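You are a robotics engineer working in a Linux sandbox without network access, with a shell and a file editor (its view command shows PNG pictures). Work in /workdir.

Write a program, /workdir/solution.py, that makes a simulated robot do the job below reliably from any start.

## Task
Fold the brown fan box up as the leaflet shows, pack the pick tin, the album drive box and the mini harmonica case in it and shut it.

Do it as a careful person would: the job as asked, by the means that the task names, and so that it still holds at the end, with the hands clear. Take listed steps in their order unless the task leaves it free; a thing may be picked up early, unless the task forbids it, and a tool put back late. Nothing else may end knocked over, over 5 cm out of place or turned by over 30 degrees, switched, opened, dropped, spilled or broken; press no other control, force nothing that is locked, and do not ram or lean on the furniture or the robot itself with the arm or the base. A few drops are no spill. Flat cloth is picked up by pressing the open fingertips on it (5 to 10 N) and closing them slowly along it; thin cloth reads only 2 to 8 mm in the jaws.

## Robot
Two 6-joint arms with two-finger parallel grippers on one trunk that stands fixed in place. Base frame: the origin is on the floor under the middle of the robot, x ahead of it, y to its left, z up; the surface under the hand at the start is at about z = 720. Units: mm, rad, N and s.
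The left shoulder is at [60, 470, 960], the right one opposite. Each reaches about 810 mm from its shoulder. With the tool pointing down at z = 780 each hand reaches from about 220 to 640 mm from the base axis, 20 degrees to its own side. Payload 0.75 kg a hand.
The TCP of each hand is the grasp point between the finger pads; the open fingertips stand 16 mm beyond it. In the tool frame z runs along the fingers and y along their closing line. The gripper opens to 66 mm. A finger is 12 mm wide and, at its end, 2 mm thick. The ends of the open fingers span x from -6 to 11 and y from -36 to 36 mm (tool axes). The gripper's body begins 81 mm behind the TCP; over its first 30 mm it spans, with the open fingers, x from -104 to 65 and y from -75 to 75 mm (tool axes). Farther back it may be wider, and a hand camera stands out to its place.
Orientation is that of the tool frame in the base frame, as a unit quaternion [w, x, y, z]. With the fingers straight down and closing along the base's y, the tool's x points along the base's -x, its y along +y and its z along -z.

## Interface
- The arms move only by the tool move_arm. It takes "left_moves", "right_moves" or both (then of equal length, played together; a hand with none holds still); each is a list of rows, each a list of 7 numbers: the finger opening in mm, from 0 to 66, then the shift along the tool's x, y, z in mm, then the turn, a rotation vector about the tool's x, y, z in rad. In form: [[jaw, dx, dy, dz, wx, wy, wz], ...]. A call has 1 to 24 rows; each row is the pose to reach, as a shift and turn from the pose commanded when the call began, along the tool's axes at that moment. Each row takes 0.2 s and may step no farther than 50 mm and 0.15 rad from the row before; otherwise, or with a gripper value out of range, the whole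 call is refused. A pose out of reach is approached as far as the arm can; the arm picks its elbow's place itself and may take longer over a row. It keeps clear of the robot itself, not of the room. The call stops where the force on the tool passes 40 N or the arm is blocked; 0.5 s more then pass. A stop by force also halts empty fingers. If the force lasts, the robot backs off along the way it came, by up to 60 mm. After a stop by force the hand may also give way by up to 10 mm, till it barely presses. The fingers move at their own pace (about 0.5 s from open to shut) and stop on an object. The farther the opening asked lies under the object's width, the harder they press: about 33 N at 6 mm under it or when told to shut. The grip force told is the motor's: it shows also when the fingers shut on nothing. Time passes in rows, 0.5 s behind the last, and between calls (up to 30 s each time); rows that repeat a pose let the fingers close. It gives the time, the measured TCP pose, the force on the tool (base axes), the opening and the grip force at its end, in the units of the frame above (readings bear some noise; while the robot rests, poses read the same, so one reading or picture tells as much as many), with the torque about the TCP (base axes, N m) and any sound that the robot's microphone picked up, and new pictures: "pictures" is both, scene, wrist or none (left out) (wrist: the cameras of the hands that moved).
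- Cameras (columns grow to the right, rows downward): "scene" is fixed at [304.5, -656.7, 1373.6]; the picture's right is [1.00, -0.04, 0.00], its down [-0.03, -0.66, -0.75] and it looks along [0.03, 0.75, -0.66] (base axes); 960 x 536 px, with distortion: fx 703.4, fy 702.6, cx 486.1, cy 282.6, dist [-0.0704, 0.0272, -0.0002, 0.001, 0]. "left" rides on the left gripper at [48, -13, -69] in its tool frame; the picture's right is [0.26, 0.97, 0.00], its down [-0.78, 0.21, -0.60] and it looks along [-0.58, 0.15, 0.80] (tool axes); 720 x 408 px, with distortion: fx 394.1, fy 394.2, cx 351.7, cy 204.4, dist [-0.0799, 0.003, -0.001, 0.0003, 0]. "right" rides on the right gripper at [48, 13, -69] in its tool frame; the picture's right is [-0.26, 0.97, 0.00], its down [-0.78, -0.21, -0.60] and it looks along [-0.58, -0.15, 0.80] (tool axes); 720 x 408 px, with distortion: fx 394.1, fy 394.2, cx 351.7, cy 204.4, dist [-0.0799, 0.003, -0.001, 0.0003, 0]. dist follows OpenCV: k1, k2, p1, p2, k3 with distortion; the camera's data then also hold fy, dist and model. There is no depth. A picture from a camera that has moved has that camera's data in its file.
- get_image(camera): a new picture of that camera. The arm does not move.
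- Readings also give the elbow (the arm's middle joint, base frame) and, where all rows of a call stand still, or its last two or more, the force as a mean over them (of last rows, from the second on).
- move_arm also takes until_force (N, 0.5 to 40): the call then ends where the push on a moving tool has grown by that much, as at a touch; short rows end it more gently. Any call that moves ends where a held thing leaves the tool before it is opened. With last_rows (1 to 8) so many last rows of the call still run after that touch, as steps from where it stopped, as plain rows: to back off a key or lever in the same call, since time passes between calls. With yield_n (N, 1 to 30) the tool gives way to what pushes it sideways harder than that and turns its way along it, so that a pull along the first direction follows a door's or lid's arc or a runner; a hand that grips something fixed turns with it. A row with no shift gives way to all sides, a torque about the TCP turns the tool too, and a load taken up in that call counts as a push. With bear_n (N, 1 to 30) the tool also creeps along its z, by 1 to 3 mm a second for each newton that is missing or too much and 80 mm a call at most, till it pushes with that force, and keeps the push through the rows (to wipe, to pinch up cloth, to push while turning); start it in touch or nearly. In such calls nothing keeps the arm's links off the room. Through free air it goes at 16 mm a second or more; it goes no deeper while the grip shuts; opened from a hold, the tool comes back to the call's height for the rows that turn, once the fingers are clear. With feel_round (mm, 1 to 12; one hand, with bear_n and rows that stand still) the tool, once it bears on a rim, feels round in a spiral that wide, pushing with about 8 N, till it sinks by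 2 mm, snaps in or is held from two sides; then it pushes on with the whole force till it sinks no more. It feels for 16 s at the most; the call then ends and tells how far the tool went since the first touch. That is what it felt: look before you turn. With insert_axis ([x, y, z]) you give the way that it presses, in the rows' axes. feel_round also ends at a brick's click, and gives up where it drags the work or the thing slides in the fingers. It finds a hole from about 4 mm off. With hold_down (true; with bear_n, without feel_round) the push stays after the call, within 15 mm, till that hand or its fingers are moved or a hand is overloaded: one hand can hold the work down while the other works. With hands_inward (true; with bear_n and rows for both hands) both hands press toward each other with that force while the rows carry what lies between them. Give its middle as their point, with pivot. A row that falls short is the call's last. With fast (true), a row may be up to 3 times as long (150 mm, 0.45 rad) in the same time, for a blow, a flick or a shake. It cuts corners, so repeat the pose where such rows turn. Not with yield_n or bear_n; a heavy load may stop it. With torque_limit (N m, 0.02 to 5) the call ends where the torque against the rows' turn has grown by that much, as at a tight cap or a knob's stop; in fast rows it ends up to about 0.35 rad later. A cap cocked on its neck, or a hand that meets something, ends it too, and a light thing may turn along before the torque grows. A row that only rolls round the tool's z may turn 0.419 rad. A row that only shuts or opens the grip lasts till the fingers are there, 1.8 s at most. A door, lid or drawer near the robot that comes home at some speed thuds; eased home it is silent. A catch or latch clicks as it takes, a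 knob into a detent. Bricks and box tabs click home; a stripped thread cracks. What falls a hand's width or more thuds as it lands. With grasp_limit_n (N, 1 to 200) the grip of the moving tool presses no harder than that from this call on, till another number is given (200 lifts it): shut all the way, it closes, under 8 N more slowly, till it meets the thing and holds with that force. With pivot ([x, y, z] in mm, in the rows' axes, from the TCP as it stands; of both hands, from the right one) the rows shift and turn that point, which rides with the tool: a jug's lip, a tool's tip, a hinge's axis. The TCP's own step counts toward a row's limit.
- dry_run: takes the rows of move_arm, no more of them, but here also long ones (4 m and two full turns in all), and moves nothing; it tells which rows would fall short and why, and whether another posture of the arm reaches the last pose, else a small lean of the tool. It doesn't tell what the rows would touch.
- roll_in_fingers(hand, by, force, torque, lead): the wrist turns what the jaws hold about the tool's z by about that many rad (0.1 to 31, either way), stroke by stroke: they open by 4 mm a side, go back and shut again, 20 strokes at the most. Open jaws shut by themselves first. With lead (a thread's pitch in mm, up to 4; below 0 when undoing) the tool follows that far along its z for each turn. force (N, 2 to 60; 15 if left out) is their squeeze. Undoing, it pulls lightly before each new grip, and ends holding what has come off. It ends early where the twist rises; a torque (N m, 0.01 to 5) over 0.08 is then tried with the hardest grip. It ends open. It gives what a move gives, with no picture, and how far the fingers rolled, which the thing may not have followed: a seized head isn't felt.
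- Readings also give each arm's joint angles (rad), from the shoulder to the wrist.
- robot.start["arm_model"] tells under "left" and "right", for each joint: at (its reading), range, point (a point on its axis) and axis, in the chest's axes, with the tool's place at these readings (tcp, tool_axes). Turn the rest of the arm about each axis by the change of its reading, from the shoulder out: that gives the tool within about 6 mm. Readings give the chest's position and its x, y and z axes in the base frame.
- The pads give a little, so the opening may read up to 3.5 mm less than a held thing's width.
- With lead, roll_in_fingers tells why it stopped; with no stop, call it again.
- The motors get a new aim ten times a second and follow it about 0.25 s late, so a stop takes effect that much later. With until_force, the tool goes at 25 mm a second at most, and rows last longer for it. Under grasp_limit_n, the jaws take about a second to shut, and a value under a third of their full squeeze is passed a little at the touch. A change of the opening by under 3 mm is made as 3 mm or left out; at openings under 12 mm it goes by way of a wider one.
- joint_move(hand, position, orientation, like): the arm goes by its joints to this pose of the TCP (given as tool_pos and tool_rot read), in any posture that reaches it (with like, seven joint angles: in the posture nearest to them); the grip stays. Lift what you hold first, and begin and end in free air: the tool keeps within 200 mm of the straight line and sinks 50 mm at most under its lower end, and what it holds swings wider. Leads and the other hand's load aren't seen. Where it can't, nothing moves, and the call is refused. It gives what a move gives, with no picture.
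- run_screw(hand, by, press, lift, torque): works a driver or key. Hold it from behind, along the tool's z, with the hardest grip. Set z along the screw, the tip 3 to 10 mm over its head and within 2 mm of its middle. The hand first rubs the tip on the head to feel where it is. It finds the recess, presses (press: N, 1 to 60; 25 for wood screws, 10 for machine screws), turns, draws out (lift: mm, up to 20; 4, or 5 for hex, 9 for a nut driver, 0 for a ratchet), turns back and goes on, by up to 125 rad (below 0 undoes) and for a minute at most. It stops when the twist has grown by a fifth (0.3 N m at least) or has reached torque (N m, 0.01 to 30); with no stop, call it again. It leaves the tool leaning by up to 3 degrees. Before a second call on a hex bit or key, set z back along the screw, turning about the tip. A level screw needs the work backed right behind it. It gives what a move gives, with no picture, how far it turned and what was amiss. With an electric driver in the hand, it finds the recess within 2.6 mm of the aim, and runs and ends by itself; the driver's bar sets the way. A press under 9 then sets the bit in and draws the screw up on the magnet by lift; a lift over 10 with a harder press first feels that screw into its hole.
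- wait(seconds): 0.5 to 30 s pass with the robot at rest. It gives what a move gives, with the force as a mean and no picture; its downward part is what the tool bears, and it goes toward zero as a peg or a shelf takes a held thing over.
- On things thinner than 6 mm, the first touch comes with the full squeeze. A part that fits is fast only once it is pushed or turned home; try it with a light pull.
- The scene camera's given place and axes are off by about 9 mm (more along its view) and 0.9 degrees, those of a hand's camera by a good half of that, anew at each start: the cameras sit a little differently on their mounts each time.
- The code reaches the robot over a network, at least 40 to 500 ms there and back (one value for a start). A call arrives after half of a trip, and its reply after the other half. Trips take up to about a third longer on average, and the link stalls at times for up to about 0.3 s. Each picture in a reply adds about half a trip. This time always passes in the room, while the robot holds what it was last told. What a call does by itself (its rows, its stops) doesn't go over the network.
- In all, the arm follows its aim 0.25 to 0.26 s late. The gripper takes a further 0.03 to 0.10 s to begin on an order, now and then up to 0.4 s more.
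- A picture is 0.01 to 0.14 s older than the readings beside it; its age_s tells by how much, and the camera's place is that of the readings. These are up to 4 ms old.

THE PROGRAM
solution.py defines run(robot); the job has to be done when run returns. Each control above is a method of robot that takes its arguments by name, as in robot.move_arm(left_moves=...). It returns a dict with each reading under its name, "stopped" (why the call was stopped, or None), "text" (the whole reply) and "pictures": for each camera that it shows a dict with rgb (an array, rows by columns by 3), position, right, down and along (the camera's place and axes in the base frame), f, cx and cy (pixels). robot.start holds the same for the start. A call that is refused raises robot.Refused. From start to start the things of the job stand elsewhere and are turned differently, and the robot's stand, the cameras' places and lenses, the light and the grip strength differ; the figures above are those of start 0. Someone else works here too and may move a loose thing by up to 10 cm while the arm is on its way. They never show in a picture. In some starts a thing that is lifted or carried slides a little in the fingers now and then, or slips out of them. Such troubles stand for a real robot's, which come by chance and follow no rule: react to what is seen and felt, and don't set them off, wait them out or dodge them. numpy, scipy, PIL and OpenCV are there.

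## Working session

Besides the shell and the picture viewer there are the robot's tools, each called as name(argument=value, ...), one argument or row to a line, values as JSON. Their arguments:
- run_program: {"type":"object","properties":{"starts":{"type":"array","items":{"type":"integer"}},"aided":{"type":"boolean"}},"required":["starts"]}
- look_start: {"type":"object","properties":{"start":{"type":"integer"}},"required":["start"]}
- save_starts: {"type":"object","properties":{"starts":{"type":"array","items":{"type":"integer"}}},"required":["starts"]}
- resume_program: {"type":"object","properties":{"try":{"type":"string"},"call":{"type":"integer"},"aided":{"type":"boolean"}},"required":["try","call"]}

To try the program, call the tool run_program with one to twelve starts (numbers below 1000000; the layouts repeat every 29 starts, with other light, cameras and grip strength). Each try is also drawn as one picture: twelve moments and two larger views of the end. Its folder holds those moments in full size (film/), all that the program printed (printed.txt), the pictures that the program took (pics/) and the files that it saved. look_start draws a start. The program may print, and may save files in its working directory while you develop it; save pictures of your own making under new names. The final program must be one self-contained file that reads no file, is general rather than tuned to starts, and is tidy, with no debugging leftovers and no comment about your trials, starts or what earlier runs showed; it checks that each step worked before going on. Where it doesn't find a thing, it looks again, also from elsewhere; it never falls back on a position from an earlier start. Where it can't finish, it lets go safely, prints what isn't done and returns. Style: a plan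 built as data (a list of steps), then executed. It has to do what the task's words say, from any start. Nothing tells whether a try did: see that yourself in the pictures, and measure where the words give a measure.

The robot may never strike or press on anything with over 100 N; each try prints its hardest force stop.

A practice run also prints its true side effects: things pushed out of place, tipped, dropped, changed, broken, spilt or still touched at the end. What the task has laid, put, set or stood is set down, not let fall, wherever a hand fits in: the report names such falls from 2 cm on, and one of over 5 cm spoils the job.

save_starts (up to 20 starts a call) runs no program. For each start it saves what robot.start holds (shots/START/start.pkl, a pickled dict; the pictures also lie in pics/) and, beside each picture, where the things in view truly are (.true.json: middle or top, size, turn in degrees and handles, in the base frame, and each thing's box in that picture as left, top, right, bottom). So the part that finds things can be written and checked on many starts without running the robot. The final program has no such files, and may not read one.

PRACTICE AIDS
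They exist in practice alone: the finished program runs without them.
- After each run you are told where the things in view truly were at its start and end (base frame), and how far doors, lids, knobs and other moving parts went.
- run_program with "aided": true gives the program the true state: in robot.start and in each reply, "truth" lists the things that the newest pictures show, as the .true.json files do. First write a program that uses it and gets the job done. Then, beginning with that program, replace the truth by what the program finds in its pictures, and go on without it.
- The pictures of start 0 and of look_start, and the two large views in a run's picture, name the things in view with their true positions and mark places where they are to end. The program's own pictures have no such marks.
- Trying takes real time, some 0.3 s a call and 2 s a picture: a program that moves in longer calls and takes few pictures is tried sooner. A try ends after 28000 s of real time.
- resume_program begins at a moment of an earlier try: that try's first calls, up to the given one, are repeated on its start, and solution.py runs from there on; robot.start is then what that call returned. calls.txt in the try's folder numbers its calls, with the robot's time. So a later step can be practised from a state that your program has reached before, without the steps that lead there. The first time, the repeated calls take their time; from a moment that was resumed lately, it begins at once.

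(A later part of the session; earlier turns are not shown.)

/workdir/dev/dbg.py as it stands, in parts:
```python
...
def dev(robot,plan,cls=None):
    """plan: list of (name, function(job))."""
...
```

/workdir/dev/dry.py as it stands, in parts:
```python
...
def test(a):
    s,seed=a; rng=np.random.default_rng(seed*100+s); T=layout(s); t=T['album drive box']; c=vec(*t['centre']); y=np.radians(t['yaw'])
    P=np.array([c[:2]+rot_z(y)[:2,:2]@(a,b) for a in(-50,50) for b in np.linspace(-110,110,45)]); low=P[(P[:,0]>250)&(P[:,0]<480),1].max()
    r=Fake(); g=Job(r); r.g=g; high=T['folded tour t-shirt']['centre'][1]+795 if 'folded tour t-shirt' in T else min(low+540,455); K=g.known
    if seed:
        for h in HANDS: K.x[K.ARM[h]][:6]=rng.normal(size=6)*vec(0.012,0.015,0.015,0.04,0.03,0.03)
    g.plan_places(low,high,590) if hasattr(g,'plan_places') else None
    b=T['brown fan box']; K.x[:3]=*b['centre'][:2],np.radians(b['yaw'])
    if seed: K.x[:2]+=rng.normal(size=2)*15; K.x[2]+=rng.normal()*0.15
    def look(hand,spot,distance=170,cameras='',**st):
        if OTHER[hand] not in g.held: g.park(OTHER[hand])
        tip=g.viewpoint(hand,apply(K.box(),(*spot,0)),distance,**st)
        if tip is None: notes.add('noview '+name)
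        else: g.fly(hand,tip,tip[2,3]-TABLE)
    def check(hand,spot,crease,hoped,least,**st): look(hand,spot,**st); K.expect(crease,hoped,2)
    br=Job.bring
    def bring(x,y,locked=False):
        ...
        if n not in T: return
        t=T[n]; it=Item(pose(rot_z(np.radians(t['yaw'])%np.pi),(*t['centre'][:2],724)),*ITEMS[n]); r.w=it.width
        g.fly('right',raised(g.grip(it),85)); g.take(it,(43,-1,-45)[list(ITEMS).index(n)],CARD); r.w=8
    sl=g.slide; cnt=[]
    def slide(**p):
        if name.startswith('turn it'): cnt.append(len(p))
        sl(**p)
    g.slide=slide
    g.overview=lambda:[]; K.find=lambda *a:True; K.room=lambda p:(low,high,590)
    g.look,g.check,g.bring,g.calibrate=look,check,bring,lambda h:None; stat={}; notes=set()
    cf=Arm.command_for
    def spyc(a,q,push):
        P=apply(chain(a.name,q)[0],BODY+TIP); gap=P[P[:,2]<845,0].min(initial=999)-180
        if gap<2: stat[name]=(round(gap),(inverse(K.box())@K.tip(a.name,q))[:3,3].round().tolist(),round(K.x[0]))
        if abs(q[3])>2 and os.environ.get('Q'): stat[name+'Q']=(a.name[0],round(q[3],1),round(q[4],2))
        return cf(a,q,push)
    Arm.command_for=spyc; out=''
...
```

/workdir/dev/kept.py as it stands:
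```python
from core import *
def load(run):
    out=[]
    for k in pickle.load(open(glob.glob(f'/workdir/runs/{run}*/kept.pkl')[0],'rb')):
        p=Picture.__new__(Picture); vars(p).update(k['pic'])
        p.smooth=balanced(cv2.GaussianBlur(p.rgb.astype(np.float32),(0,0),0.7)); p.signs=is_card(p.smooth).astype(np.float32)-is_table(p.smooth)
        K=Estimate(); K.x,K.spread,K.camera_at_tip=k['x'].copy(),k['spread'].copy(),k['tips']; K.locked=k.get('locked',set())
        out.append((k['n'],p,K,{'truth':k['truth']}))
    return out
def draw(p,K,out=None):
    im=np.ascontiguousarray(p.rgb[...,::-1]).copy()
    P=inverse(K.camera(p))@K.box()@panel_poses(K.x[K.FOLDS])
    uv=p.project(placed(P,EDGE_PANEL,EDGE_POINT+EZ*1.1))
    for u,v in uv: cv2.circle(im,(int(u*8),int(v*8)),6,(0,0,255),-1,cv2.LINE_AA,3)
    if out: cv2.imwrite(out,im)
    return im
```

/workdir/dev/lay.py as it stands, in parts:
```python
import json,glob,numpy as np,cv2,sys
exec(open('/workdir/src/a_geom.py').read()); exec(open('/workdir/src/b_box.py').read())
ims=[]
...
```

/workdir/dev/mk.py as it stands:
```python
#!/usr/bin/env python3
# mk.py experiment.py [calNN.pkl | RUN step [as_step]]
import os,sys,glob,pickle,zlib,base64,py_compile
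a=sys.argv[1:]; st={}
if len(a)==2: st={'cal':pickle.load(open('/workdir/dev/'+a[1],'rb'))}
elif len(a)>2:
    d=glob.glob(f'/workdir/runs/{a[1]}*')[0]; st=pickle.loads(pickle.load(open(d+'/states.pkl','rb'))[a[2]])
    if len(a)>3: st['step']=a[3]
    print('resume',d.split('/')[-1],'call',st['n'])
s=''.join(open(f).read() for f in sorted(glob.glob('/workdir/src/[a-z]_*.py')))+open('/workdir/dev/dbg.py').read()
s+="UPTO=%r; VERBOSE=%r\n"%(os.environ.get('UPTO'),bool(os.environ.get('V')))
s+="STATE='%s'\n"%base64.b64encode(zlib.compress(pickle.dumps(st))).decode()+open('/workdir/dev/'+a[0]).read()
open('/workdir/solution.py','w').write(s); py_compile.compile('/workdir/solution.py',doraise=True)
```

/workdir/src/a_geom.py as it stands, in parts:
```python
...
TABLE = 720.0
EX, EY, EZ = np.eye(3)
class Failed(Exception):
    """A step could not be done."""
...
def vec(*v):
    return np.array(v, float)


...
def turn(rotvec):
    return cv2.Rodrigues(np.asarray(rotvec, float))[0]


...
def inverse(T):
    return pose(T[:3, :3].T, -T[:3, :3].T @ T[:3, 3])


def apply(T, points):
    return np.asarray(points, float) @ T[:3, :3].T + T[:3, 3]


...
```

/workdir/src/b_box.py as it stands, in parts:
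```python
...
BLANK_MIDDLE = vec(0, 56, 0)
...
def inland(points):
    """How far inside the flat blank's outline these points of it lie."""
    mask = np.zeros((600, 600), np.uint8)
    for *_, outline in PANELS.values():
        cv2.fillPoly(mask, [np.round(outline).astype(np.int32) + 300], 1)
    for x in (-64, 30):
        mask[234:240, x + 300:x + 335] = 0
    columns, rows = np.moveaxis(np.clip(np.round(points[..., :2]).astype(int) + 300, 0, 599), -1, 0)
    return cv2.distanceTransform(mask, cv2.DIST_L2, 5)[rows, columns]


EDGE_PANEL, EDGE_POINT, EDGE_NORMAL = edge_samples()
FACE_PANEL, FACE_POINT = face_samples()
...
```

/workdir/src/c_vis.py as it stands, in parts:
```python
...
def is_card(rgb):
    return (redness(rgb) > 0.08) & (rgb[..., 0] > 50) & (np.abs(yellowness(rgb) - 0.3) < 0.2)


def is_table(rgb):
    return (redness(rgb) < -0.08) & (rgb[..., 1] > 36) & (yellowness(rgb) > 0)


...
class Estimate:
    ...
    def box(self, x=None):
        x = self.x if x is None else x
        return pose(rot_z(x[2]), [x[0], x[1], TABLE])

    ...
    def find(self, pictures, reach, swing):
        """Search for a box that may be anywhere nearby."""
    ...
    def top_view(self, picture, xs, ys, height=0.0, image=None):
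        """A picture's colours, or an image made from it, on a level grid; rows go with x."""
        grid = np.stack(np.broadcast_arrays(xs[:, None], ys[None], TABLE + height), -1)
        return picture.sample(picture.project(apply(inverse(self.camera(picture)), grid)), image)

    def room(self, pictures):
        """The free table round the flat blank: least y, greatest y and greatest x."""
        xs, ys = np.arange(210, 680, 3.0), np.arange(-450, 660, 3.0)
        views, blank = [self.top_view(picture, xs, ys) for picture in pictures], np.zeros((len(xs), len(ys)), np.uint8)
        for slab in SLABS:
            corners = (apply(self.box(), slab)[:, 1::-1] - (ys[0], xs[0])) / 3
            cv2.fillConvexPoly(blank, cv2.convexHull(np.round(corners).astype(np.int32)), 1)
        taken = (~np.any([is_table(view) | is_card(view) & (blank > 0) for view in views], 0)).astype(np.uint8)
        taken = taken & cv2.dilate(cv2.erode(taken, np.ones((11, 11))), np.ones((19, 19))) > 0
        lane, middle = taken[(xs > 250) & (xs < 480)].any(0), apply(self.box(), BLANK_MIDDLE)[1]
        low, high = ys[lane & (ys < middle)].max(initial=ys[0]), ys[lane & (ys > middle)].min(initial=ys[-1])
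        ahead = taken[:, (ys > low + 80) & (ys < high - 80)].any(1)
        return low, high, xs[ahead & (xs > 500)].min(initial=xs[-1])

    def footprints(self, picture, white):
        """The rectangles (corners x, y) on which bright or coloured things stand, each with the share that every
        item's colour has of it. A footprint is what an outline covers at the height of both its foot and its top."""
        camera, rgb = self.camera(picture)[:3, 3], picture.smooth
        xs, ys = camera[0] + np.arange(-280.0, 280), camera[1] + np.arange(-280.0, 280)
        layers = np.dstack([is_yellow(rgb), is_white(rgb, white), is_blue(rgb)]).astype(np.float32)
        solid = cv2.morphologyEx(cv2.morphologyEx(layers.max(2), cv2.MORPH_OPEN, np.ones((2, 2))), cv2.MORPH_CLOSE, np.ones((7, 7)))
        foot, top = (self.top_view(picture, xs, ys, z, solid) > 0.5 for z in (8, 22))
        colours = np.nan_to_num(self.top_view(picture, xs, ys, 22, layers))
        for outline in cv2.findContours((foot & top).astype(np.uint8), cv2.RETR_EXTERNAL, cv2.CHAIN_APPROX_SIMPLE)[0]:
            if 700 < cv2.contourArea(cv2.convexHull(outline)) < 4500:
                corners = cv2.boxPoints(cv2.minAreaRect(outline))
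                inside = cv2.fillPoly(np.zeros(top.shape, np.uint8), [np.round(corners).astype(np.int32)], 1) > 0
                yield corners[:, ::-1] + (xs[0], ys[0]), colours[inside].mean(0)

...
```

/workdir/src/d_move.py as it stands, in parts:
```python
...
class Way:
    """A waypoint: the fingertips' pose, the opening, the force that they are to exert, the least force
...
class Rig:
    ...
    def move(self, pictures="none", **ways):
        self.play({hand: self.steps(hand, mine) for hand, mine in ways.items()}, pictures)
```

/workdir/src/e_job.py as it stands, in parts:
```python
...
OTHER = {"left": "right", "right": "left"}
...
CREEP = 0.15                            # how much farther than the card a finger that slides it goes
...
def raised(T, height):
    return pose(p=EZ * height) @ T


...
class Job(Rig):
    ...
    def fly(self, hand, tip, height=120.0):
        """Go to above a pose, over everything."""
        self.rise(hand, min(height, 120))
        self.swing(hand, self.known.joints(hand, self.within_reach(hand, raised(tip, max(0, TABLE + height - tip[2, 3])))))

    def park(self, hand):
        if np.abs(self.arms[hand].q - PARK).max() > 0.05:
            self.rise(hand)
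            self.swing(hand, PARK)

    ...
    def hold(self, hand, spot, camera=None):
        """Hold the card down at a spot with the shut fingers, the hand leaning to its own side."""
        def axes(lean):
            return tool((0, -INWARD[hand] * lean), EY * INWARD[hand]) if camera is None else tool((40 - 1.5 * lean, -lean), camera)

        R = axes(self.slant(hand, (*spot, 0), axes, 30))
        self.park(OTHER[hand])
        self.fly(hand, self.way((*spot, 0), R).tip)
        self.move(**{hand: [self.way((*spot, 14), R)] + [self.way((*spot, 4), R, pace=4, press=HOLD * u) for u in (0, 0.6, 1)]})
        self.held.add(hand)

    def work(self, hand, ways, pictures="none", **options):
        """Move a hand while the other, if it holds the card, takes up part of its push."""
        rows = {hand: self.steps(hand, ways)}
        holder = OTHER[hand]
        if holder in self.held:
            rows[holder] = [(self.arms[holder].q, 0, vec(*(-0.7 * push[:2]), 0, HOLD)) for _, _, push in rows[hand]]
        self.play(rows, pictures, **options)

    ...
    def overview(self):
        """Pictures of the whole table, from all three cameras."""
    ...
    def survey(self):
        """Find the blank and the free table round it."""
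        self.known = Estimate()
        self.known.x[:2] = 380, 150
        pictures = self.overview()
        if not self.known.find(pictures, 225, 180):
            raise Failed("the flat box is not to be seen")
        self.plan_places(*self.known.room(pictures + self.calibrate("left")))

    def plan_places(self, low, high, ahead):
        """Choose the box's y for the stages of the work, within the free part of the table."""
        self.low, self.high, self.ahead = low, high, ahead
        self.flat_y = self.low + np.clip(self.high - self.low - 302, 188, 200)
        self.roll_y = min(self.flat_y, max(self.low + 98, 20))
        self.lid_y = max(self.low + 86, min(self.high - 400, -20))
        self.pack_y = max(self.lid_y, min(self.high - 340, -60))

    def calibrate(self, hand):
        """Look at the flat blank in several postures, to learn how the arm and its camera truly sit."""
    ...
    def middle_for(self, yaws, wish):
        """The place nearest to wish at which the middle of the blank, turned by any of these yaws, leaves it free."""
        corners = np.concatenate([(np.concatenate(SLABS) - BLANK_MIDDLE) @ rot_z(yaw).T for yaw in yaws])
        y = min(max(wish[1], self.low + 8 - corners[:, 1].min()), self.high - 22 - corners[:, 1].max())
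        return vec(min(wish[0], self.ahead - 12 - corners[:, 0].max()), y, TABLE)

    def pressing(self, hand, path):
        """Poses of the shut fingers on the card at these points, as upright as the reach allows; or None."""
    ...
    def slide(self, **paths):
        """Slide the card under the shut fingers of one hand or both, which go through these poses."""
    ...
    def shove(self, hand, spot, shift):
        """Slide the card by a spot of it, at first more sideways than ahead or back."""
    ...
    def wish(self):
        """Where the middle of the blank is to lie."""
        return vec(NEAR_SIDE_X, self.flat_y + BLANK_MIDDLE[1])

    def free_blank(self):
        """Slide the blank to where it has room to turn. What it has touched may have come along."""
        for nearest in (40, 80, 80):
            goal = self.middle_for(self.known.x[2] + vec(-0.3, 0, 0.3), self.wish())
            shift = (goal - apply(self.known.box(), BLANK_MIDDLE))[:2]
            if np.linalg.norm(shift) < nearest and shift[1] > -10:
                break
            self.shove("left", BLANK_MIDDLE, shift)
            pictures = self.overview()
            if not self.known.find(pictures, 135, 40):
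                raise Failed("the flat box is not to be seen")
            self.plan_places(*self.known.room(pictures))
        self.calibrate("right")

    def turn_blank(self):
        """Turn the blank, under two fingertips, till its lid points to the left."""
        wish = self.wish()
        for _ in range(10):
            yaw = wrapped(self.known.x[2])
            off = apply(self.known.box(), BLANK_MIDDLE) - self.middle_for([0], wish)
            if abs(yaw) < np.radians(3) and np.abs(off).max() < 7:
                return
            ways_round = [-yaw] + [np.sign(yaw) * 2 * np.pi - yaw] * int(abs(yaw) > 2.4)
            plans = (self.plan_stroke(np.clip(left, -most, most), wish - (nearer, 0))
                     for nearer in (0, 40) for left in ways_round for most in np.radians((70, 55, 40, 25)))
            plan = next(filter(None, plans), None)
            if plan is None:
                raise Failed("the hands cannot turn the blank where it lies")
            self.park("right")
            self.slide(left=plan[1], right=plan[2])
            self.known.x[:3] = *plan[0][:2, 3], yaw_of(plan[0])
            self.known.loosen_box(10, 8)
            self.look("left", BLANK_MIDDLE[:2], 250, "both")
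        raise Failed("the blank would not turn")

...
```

View /tmp/m.png

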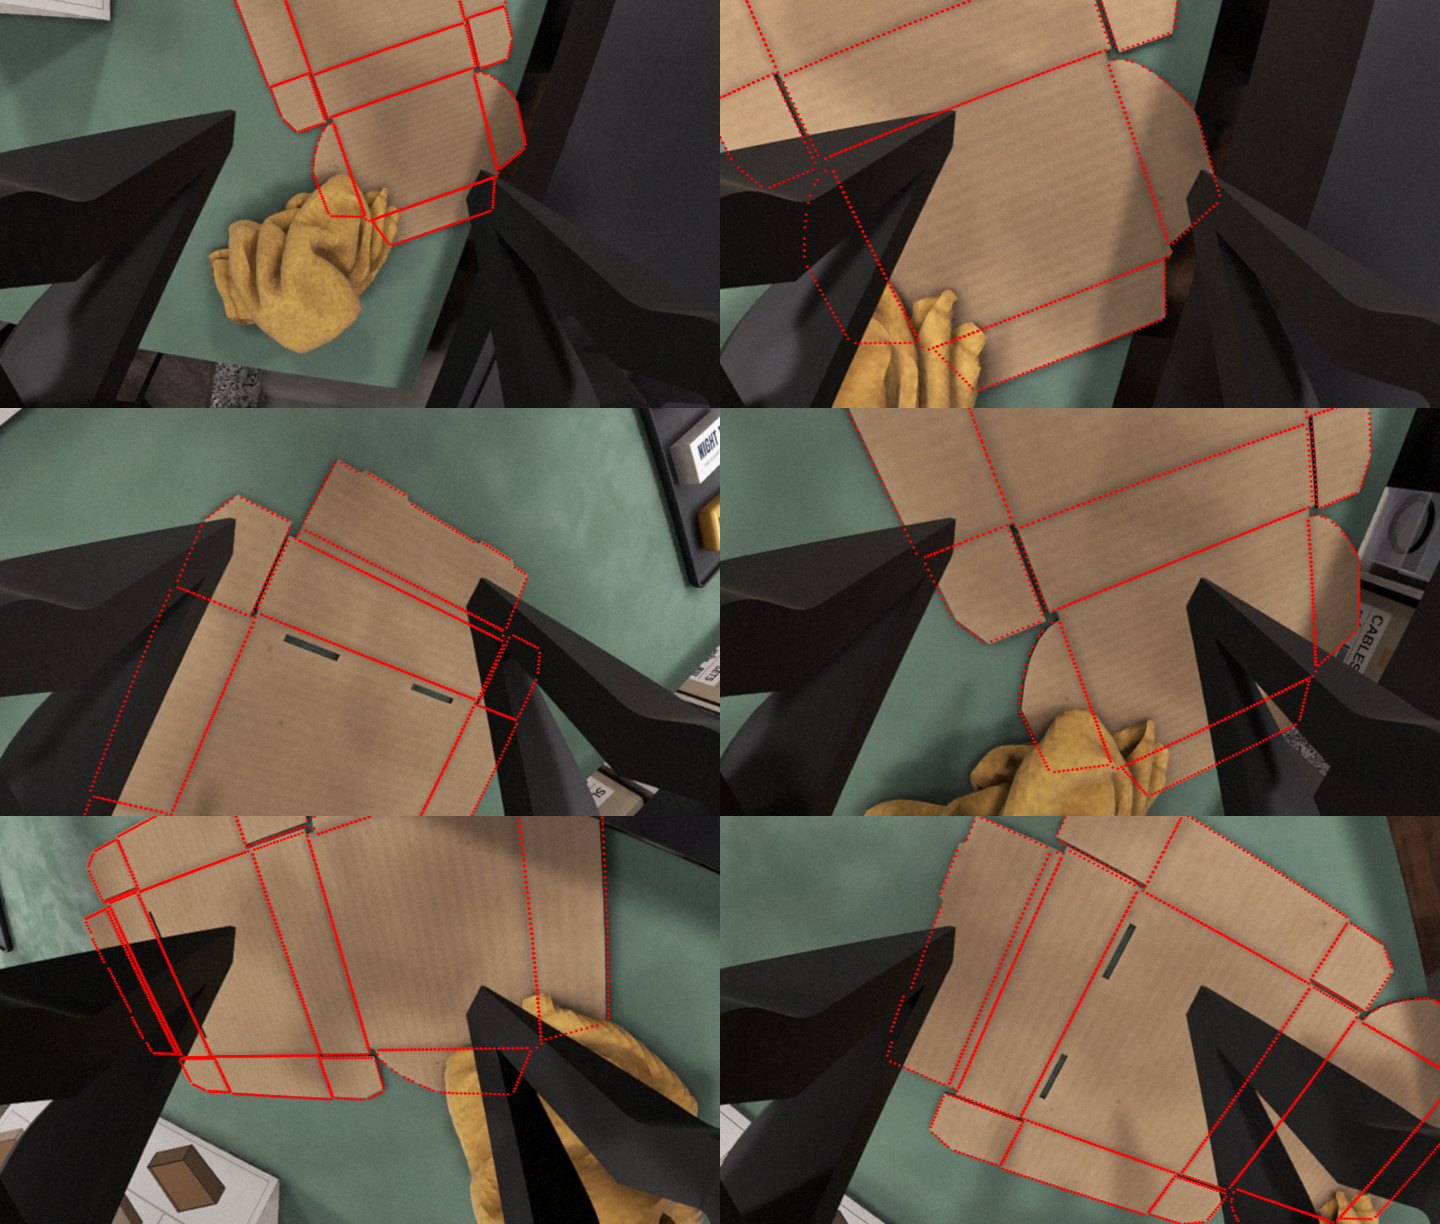

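```bash
cd /workdir && python - <<'E'
p='src/c_vis.py'; s=open(p).read()
old=s[s.index("    def room(self, pictures):"):s.index("    def footprints(")]
new='''    def obstacles(self, pictures):
        """Points that cover all but the free table and the flat blank."""
        xs, ys = np.arange(210, 680, 3.0), np.arange(-450, 660, 3.0)
        grid = np.stack(np.broadcast_arrays(xs[:, None], ys[None], TABLE), -1)
        blank = inland(apply(inverse(self.box()), grid)) > -3
        views = [self.top_view(picture, xs, ys) for picture in pictures]
        taken = (~np.any([is_table(view) | is_card(view) & blank for view in views], 0)).astype(np.uint8)
        return grid[taken & cv2.dilate(cv2.erode(taken, np.ones((11, 11))), np.ones((19, 19))) > 0]

'''
s=s.replace(old,new)
open(p,'w').write(s)
p='src/b_box.py'; s=open(p).read()
s=s.replace('''    """How far inside the flat blank's outline these points of it lie."""''','''    """How far inside the flat blank's outline these points lie; below zero outside it."""''')
s=s.replace("mask = np.zeros((600, 600), np.uint8)","mask = np.zeros((800, 800), np.uint8)").replace("astype(np.int32) + 300], 1)","astype(np.int32) + 400], 1)")
s=s.replace("mask[234:240, x + 300:x + 335] = 0","mask[334:340, x + 400:x + 435] = 0").replace(".astype(int) + 300, 0, 599)",".astype(int) + 400, 0, 799)")
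s=s.replace("    return cv2.distanceTransform(mask, cv2.DIST_L2, 5)[rows, columns]","    return (cv2.distanceTransform(mask, cv2.DIST_L2, 5) - cv2.distanceTransform(1 - mask, cv2.DIST_L2, 5))[rows, columns]")
open(p,'w').write(s)

p='src/e_job.py'; s=open(p).read()
s=s.replace("self.plan_places(*self.known.room(pictures + self.calibrate(\"left\")))","self.plan_places(self.known.obstacles(pictures + self.calibrate(\"left\")))")
old=s[s.index("    def plan_places("):s.index("        self.flat_y =")]
new='''    def plan_places(self, obstacles):
        """Find the free part of the table, and choose the box's y within it for the stages of the work."""
        x, y, _ = obstacles.T
        lane, left = (x > 250) & (x < 480), y > apply(self.known.box(), BLANK_MIDDLE)[1]
        self.low, self.high, self.heap = y[lane & ~left].max(initial=-450), y[lane & left].min(initial=660), obstacles[left & (x < 520)]
        self.ahead = x[(x > 500) & (y > self.low + 80) & (y < self.high - 80)].min(initial=680)
'''
s=s.replace(old,new)
s=s.replace("""        y = min(max(wish[1], self.low + 8 - corners[:, 1].min()), self.high - 22 - corners[:, 1].max())
        return vec(min(wish[0], self.ahead - 12 - corners[:, 0].max()), y, TABLE)""","""        least, most = self.low + 8 - corners[:, 1].min(), self.high - 22 - corners[:, 1].max()
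        y = max(min(max(wish[1], least), most), least - 18)
        return vec(min(wish[0], self.ahead - 12 - corners[:, 0].max()), y, TABLE)""")
s=s.replace("""        self.park(OTHER[hand])
        self.slide(**{hand: tips})""","""        self.park(OTHER[hand])
        self.slide(**{hand: tips})""")
old=s[s.index("    def free_blank(self):"):s.index("    def turn_blank(self):")]
new='''    def draw_out(self, depths):
        """Hold the cloth that lies on the blank, and draw the blank out from under it;
        depths tells how far inside the blank's outline each point of the cloth is."""
        caught, points = self.heap[depths > -6].mean(0), apply(self.known.box(), FACE_POINT)
        length = apply(self.known.box(), EDGE_POINT)[:, 1].min() - self.low
        behind = sorted(self.heap[depths < -22], key=lambda point: np.linalg.norm(point - caught - 20 * EY))
        ends = sorted(points[inland(FACE_POINT) > 20], key=lambda point: point[1] + abs(point[0] - caught[0]))
        pin = next(filter(None, (self.pressing("left", [point]) for point in behind[:300])), None)
        tips = next(filter(None, (self.pressing("right", np.linspace(end, end - EY * length * (1 + CREEP), 16)) for end in ends)), None)
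        if pin is None or tips is None:
            raise Failed("the hands cannot get at the blank and the cloth on it")
        self.park("right")
        self.fly("left", pin[0], 140)
        self.move(left=[Way(raised(pin[0], 60), 30), Way(raised(pin[0], 6), pace=8), Way(raised(pin[0], 6), press=6)])
        self.slide(right=tips)
        self.move(left=[Way(raised(pin[0], 10)), Way(raised(pin[0], 130), pace=15)])
        self.known.x[1] -= length

    def free_blank(self):
        """Slide the blank to where it has room to turn."""
        for nearest in (40, 40, 80, 80):
            goal = self.middle_for(self.known.x[2] + vec(-0.3, 0, 0.3), self.wish())
            shift = (goal - apply(self.known.box(), BLANK_MIDDLE))[:2]
            depths = inland(apply(inverse(self.known.box()), self.heap))
            if (depths > -6).sum() > 3:
                self.draw_out(depths)
            elif np.linalg.norm(shift) > nearest or shift[1] < -10:
                self.shove("left", BLANK_MIDDLE, shift)
            else:
                return self.calibrate("right")
            pictures = self.overview()
            if not self.known.find(pictures, 135, 40):
                raise Failed("the flat box is not to be seen")
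            self.plan_places(self.known.obstacles(pictures))
        raise Failed("the blank does not come free")

'''
s=s.replace(old,new)
open(p,'w').write(s)
p='dev/dry.py'; s=open(p).read()
s=s.replace("g.plan_places(low,high,590) if hasattr(g,'plan_places') else None\n","OB=np.array([(400,low,720),(370,high,720),(590,(low+high)/2,720)],float)\n")
s=s.replace("    if seed: K.x[:2]+=","    g.plan_places(OB)\n    if seed: K.x[:2]+=")
s=s.replace("K.room=lambda p:(low,high,590)","K.obstacles=lambda p:OB")
open(p,'w').write(s)
E
cd dev; python - <<'E'
from kept import *
for run in ('072_start13','072_start16','072_start28','072_start1','072_start9','068_start2','068_start7','071_start25'):
    L=[l for l in load(run) if l[0]<=28]; K=L[-1][2]; g=Job.__new__(Job); g.known=K
    g.plan_places(K.obstacles([l[1] for l in L])); d=inland(apply(inverse(K.box()),g.heap))
    print(run,g.low,g.high,g.ahead,len(g.heap),(d>-6).sum(),d.max(),g.heap[d>-6].mean(0) if (d>-6).any() else '')
E
cd ..; cat > dev/r4.py <<'E'
def ft(g):
    g.robot.quiet=False
    g.free_blank()
def run(robot): dev(robot,[('survey',Job.survey),('free',ft)])
E
V=1 python dev/mk.py r4.py
```

```text
072_start13 -48.0 456.0 603.0 4120 49 9.390699 [337.65 467.45 720.  ]
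072_start16 -252.0 312.0 624.0 5776 307 33.556595 [327.37 338.52 720.  ]
072_start28 -69.0 453.0 633.0 4099 10 -2.0 [413.4 502.8 720. ]
072_start1 -252.0 312.0 624.0 5776 307 33.556595 [327.37 338.52 720.  ]
072_start9 -75.0 453.0 621.0 3278 0 -37.75659 
068_start2 -57.0 456.0 567.0 3198 0 -29.593794 
068_start7 -252.0 303.0 615.0 6009 0 -26.578295 
071_start25 -150.0 348.0 630.0 6440 0 -11.0 
```

run_program(
  starts=[13,16],
  aided=true,
)

```text
start 13: the program ran to its end; ended at 223 s after 108 calls; force stops 0; side effects: none; picture: runs/073_start13/film.png
truly, at the start (base frame, mm): brown fan box middle [396.0, 299.0, 722.0], turned 179.0 degrees; pick tin middle [416.0, -125.0, 732.0], turned -74.0 degrees; brown fan box inside top [396.0, 297.0, 723.0], turned 179.0 degrees; album drive box middle [486.0, -99.0, 733.0], turned -69.0 degrees; mini harmonica case middle [551.0, -75.0, 734.0], turned -65.0 degrees; brown fan box back wall middle [395.0, 205.0, 722.0], turned to 0.2 degrees (shut 90.0, open 0.0); brown fan box right back ear middle [285.0, 208.0, 722.0], turned to 0.2 degrees (shut 90.0, open 0.0); brown fan box lid middle [394.0, 117.0, 721.0], turned to 0.0 degrees (shut 90.0, open 0.0); brown fan box right side middle [286.0, 300.0, 722.0], turned to -0.0 degrees (shut 90.0, open 0.0); brown fan box right lid wing middle [294.0, 116.0, 722.0], turned to 0.0 degrees (shut 90.0, open 0.0); brown fan box left back ear middle [505.0, 204.0, 722.0], turned to 0.2 degrees (shut 90.0, open 0.0); brown fan box left lid wing middle [494.0, 113.0, 721.0], turned to 0.0 degrees (shut 90.0, open 0.0); brown fan box left side middle [507.0, 297.0, 722.0], turned to -0.0 degrees (shut 90.0, open 0.0); brown fan box front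 wall middle [398.0, 392.0, 722.0], turned to 0.3 degrees (shut 90.0, open 0.0); brown fan box lid flap middle [392.0, 34.0, 721.0], turned to 0.0 degrees (shut 90.0, open 0.0); brown fan box right front ear middle [287.0, 395.0, 722.0], turned to -0.0 degrees (shut 90.0, open 0.0)
truly, at the end (base frame, mm): brown fan box middle [386.0, 289.0, 722.0], turned 177.0 degrees; pick tin middle [416.0, -125.0, 732.0], turned -74.0 degrees; brown fan box inside top [386.0, 287.0, 723.0], turned 177.0 degrees; album drive box middle [486.0, -99.0, 733.0], turned -69.0 degrees; mini harmonica case middle [551.0, -75.0, 734.0], turned -65.0 degrees; folded tour t-shirt middle [431.0, -341.0, 772.0], turned -90.0 degrees; folded tour t-shirt middle [427.0, -339.0, 751.0], turned -89.0 degrees; folded tour t-shirt middle [427.0, -345.0, 730.0], turned -91.0 degrees; box leaflet middle [720.0, 244.0, 853.0], turned -83.0 degrees; brown fan box left back ear middle [491.0, 191.0, 722.0], turned to 0.2 degrees (shut 90.0, open 0.0); brown fan box left side middle [496.0, 283.0, 722.0], turned to 0.2 degrees (shut 90.0, open 0.0); brown fan box left lid wing middle [476.0, 100.0, 722.0], turned to 0.3 degrees (shut 90.0, open 0.0); brown fan box back wall middle [381.0, 196.0, 722.0], turned to 0.2 degrees (shut 90.0, open 0.0); brown fan box lid middle [376.0, 108.0, 722.0], turned to 0.1 degrees (shut 90.0, open 0.0); brown fan box left front ear middle [501.0, 378.0, 722.0], turned to -0.0 degrees (shut 90.0, open 0.0); brown fan box front wall middle [391.0, 382.0, 722.0], turned to 0.5 degrees (shut 90.0, open 0.0)
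truly, parts that move: brown fan box back wall turns from 90 (shut) to 0 (open) degrees: 0.2 at the start, 0.2 to 0.2 on the way, 0.2 at the end; brown fan box right back ear turns from 90 (shut) to 0 (open) degrees: 0.2 at the start, 0.2 to 0.2 on the way, 0.2 at the end; brown fan box lid turns from 90 (shut) to 0 (open) degrees: 0 at the start, 0 to 0.1 on the way, 0.1 at the end; brown fan box right side turns from 90 (shut) to 0 (open) degrees: -0 at the start, -0 to 0.1 on the way, 0.1 at the end; brown fan box right lid wing turns from 90 (shut) to 0 (open) degrees: 0 at the start, 0 to 0.1 on the way, 0.1 at the end; brown fan box left back ear turns from 90 (shut) to 0 (open) degrees: 0.2 at the start, 0.2 to 0.2 on the way, 0.2 at the end; brown fan box left lid wing turns from 90 (shut) to 0 (open) degrees: 0 at the start, 0 to 0.3 on the way, 0.3 at the end; brown fan box left side turns from 90 (shut) to 0 (open) degrees: -0 at the start, -0 to 0.2 on the way, 0.2 at the end
 1  1 -5] w30 |  
57 r [ 49 261 121] e[ 1 -2  1] F[-2 -2 -4] w0 |  box[  1 -50] -1 
61 r [ -4 303 346] e[0 0 1] F[ 5  5 -3] w66 |  box[  1 -51] -1 
63 r [-107  370  338] e[-1  3 -2] F[0 1 4] w66 |  box[  1 -51] -1 
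66 l [  0   6 344] e[-2 -1 -2] F[ 4 -3 -2] w66 |  box[  1 -51] -1 
68 l [-109   34  344] e[-1  0 -2] F[10 -4 -5] w66 |  box[  1 -51] -1 
   see s357/11/0   off[1.9 0.4] -0.1
   see r82/0/0   off[1.8 0.4] -0.1
   see r127/0/1   off[1.8 0.1] -0.1
   see l197/1/1   off[1.8 0.3] -0.0
   see l246/1/5   off[1.3 0.3] -0.1
70 l [  59 -194    6] e[ 5  1 -3] F[2 1 5] w30 |  
72 r [ 30 259  -3] e[ 2  3 -6] F[-1  1  2] w0 |  
73 r [ 29 315   2] e[ 2 -2 -1] F[ 0 -2 -5] w0 |  
74 r [ 28 315  83] e[ 2 -2  0] F[-1  0 -3] w0 |  
75 l [  54 -196  135] e[ 0 -1  2] F[ 0  0 -4] w30 |  
77 r [ 31 262 120] e[ 2 -2  0] F[-1 -2 -4] w0 |  box[  3 -52] -0 
81 r [-10 300 345] e[-1 -1 -1] F[1 2 1] w66 |  box[  3 -52] -1 
83 r [-113  366  338] e[-2  3 -2] F[1 1 2] w66 |  box[  3 -52] -1 
86 l [  1   6 344] e[ 0  1 -2] F[ 6 -2 -4] w66 |  box[  3 -52] -1 
88 l [-110   31  345] e[ 0  0 -1] F[10 -4 -6] w66 |  box[  3 -52] -1 
   see s360/10/0   off[1.3 0. ] 0.0
   see r84/0/0   off[1.3 0. ] 0.0
   see r128/0/0   off[1.3 0.1] 0.0
   see l194/0/0   off[1.4 0.3] 0.0
   see l246/1/5   off[0.9 0.3] 0.0
90 l [  61 -195    6] e[ 5  1 -4] F[3 1 4] w30 |  
92 r [ 31 261  -4] e[ 2  5 -7] F[2 4 3] w0 |  
93 r [ 27 313   4] e[ 1 -2  1] F[-2 -4 -4] w0 |  
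94 r [ 28 312  83] e[ 2 -3  0] F[-1 -1 -5] w0 |  
95 l [  55 -196  135] e[0 0 2] F[ 1 -1 -4] w30 |  
97 r [ 30 262 121] e[ 1 -2  1] F[ 0 -1 -4] w0 |  box[  4 -49] -0 
101 r [-15 301 346] e[-1 -1  0] F[ 0  2 -1] w66 |  box[  4 -49] -0 
103 r [-119  364  337] e[-2  2 -3] F[ 0 -1  2] w66 |  box[  4 -49] -0 
106 l [ -3   6 345] e[-2  0 -1] F[ 6 -3 -4] w66 |  box[  4 -49] -0 
108 l [-112   30  345] e[ 0  0 -2] F[10 -3 -6] w66 |  box[  4 -49] -0 
   see s361/9/0   off[0.9 0.2] -0.1
   see r85/0/0   off[0.8 0.1] -0.1
   see r130/0/0   off[ 0.8 -0. ] -0.1
   see l199/1/1   off[0.8 0.2] -0.1
   see l246/0/4   off[0.4 0.2] -0.1
!! Traceback (most recent call last):
!!   File "solution.py", line 1671, in dev
!!     snap(name); print('==',name,'@',tap.n); f(g)
!!                                             ~^^^
!!   File "solution.py", line 1701, in ft
!!     g.free_blank()
!!     ~~~~~~~~~~~~^^
!!   File "solution.py", line 1109, in free_blank
!!     raise Failed("the blank does not come free")
!! <run_path>.Failed: the blank does not come free
!!

start 16: the program ran to its end; ended at 202 s after 108 calls; force stops 0; side effects: none; picture: runs/073_start16/film.png
truly, at the start (base frame, mm): brown fan box middle [373.0, 98.0, 722.0], turned 33.0 degrees; pick tin middle [320.0, -311.0, 732.0], turned -91.0 degrees; brown fan box inside top [372.0, 100.0, 723.0], turned 33.0 degrees; album drive box middle [394.0, -307.0, 733.0], turned -87.0 degrees; mini harmonica case middle [464.0, -304.0, 734.0], turned -83.0 degrees; merchandise tray middle [392.0, -307.0, 725.0], turned -87.0 degrees; brown fan box front wall middle [423.0, 20.0, 722.0], turned to -0.0 degrees (shut 90.0, open 0.0); brown fan box left side middle [280.0, 38.0, 722.0], turned to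 0.0 degrees (shut 90.0, open 0.0); brown fan box left front ear middle [332.0, -41.0, 722.0], turned to 0.0 degrees (shut 90.0, open 0.0); brown fan box wall top middle [438.0, -3.0, 722.0], turned to 0.0 degrees (shut 90.0, open 0.0); brown fan box inner wall middle [453.0, -26.0, 722.0], turned to 0.0 degrees (shut 90.0, open 0.0); brown fan box back wall middle [322.0, 177.0, 722.0], turned to 0.5 degrees (shut 90.0, open 0.0); brown fan box left back ear middle [230.0, 116.0, 722.0], turned to -0.0 degrees (shut 90.0, open 0.0); folded tour t-shirt middle [431.0, -491.0, 772.0], turned -90.0 degrees; brown fan box right side middle [466.0, 158.0, 722.0], turned to -0.0 degrees (shut 90.0, open 0.0); brown fan box right front ear middle [517.0, 79.0, 722.0], turned to -0.0 degrees (shut 90.0, open 0.0)
truly, at the end (base frame, mm): brown fan box middle [368.0, 81.0, 722.0], turned 31.0 degrees; pick tin middle [320.0, -311.0, 732.0], turned -91.0 degrees; brown fan box inside top [367.0, 83.0, 723.0], turned 31.0 degrees; album drive box middle [394.0, -307.0, 733.0], turned -87.0 degrees; mini harmonica case middle [464.0, -304.0, 734.0], turned -83.0 degrees; folded tour t-shirt middle [431.0, -491.0, 772.0], turned -90.0 degrees; folded tour t-shirt middle [427.0, -489.0, 751.0], turned -89.0 degrees; folded tour t-shirt middle [427.0, -495.0, 730.0], turned -91.0 degrees; merchandise tray middle [392.0, -307.0, 725.0], turned -87.0 degrees; brown fan box right side middle [463.0, 139.0, 722.0], turned to -0.0 degrees (shut 90.0, open 0.0); brown fan box right back ear middle [415.0, 218.0, 722.0], turned to 0.0 degrees (shut 90.0, open 0.0); brown fan box right front ear middle [512.0, 57.0, 722.0], turned to 0.4 degrees (shut 90.0, open 0.0); brown fan box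 right lid wing middle [358.0, 290.0, 723.0], turned to 0.6 degrees (shut 90.0, open 0.0); brown fan box back wall middle [320.0, 161.0, 722.0], turned to 0.5 degrees (shut 90.0, open 0.0); tour t-shirt middle [368.0, 412.0, 751.0], its own corners (two of the hem, then the upper outer ends) [[364.0, 322.0, 721.0], [343.0, 417.0, 722.0], [471.0, 429.0, 721.0], [300.0, 352.0, 721.0]], the middle of its top edge [434.0, 505.0, 727.0], 17% lying open; brown fan box front wall middle [417.0, 1.0, 722.0], turned to 0.1 degrees (shut 90.0, open 0.0)
truly, parts that move: brown fan box front wall turns from 90 (shut) to 0 (open) degrees: -0 at the start, -0.1 to 0.3 on the way, 0.1 at the end; brown fan box left side turns from 90 (shut) to 0 (open) degrees: 0 at the start, -0.3 to 0.2 on the way, 0.2 at the end; brown fan box left front ear turns from 90 (shut) to 0 (open) degrees: 0 at the start, 0 to 0.3 on the way, 0.2 at the end; brown fan box wall top turns from 90 (shut) to 0 (open) degrees: 0 at the start, -0.4 to 0.2 on the way, -0.4 at the end; brown fan box inner wall turns from 90 (shut) to 0 (open) degrees: 0 at the start, 0 to 0.4 on the way, 0.4 at the end; brown fan box back wall turns from 90 (shut) to 0 (open) degrees: 0.5 at the start, 0.2 to 0.5 on the way, 0.5 at the end; brown fan box left back ear turns from 90 (shut) to 0 (open) degrees: -0 at the start, -0 to 0.1 on the way, 0.1 at the end; brown fan box right side turns from 90 (shut) to 0 (open) degrees: -0 at the start, -0 to -0 on the way, -0 at the end
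[-116  -66  121] e[1 1 1] F[ 0 -1 -6] w0 |  box[ 81 130] -1 
61 r [ 16  -5 344] e[ 1  1 -2] F[2 0 2] w66 |  box[ 81 130] -1 
63 r [ 90 -77 345] e[ 0 -2 -1] F[-12   0  -4] w66 |  box[ 81 130] -1 
66 l [157 233 345] e[ 1 -2 -2] F[-4  5 -4] w66 |  box[ 81 131] -2 
68 l [233 150 346] e[1 0 0] F[-6  8 -4] w66 |  box[ 81 130] -2 
   see s312/2/0   off[-0.3 -1.5] -0.1
   see r126/0/0   off[-0.4 -1.5] -0.1
   see r168/0/0   off[-0.6 -1.6] -0.1
   see l159/1/1   off[-0.5 -1.3] -0.1
   see l166/28/1   off[-0.3 -1.2] -0.1
70 l [102 257   6] e[-3  3 -3] F[-1  3  7] w30 |  
72 r [ -68 -104    6] e[-2  1  3] F[-10  -4  18] w0 |  
73 r [-149 -255    6] e[6 0 3] F[ 6  1 -5] w0 |  
74 r [-155 -255   85] e[1 1 1] F[-1  0 -4] w0 |  
75 l [105 253 135] e[ 0 -1  2] F[ 1 -1 -6] w30 |  
77 r [ -78 -123  119] e[ 0  1 -1] F[-1  0 -5] w0 |  box[ 74 126] 0 
81 r [ 16  -7 345] e[ 0  0 -1] F[2 1 2] w66 |  box[ 74 126] 0 
83 r [ 93 -75 346] e[ 0 -2  0] F[-13   0  -6] w66 |  box[ 74 126] -0 
86 l [151 237 345] e[ 2 -1 -2] F[-1  1  0] w66 |  box[ 74 126] 1 
88 l [229 157 345] e[ 1  0 -1] F[-7  8 -6] w66 |  box[ 74 126] 0 
   see s310/1/0   off[-0.6 -1.4] -0.0
   see r132/1/1   off[-0.7 -1.5] -0.1
   see r170/0/0   off[-0.7 -1.3] -0.0
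   see l154/1/0   off[-0.6 -1.2] -0.0
   see l160/31/0   off[-0.8 -1. ] -0.0
90 l [100 260   6] e[-3  3 -4] F[0 1 5] w30 |  
92 r [ -67 -106    7] e[ 0 -1  3] F[-7 -3 15] w0 |  
93 r [-149 -250    6] e[6 1 3] F[ 5  0 -5] w0 |  
94 r [-156 -252   84] e[-2 -1  0] F[-1  0 -5] w0 |  
95 l [103 257 134] e[0 0 1] F[ 0 -1 -4] w30 |  
97 r [ -77 -125  120] e[ 1 -1  0] F[-1  0 -6] w0 |  box[ 76 127] 0 
101 r [ 19  -5 345] e[ 1  0 -1] F[2 1 2] w66 |  box[ 76 127] 0 
103 r [ 96 -75 346] e[ 1 -3 -1] F[-8  0 -4] w66 |  box[ 76 127] 0 
106 l [154 238 344] e[ 1 -2 -2] F[-1  2  0] w66 |  box[ 76 127] 0 
108 l [233 157 346] e[1 0 0] F[-7  8 -4] w66 |  box[ 76 127] 0 
   see s313/1/0   off[-0.1 -1.1] -0.2
   see r130/0/0   off[-0.2 -1.2] -0.2
   see r169/0/0   off[-0.1 -1.2] -0.2
   see l156/1/0   off[-0.1 -1.1] -0.2
   see l162/32/0   off[-0. -1.] -0.2
!! Traceback (most recent call last):
!!   File "solution.py", line 1671, in dev
!!     snap(name); print('==',name,'@',tap.n); f(g)
!!                                             ~^^^
!!   File "solution.py", line 1701, in ft
!!     g.free_blank()
!!     ~~~~~~~~~~~~^^
!!   File "solution.py", line 1109, in free_blank
!!     raise Failed("the blank does not come free")
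!! <run_path>.Failed: the blank does not come free
!!
```

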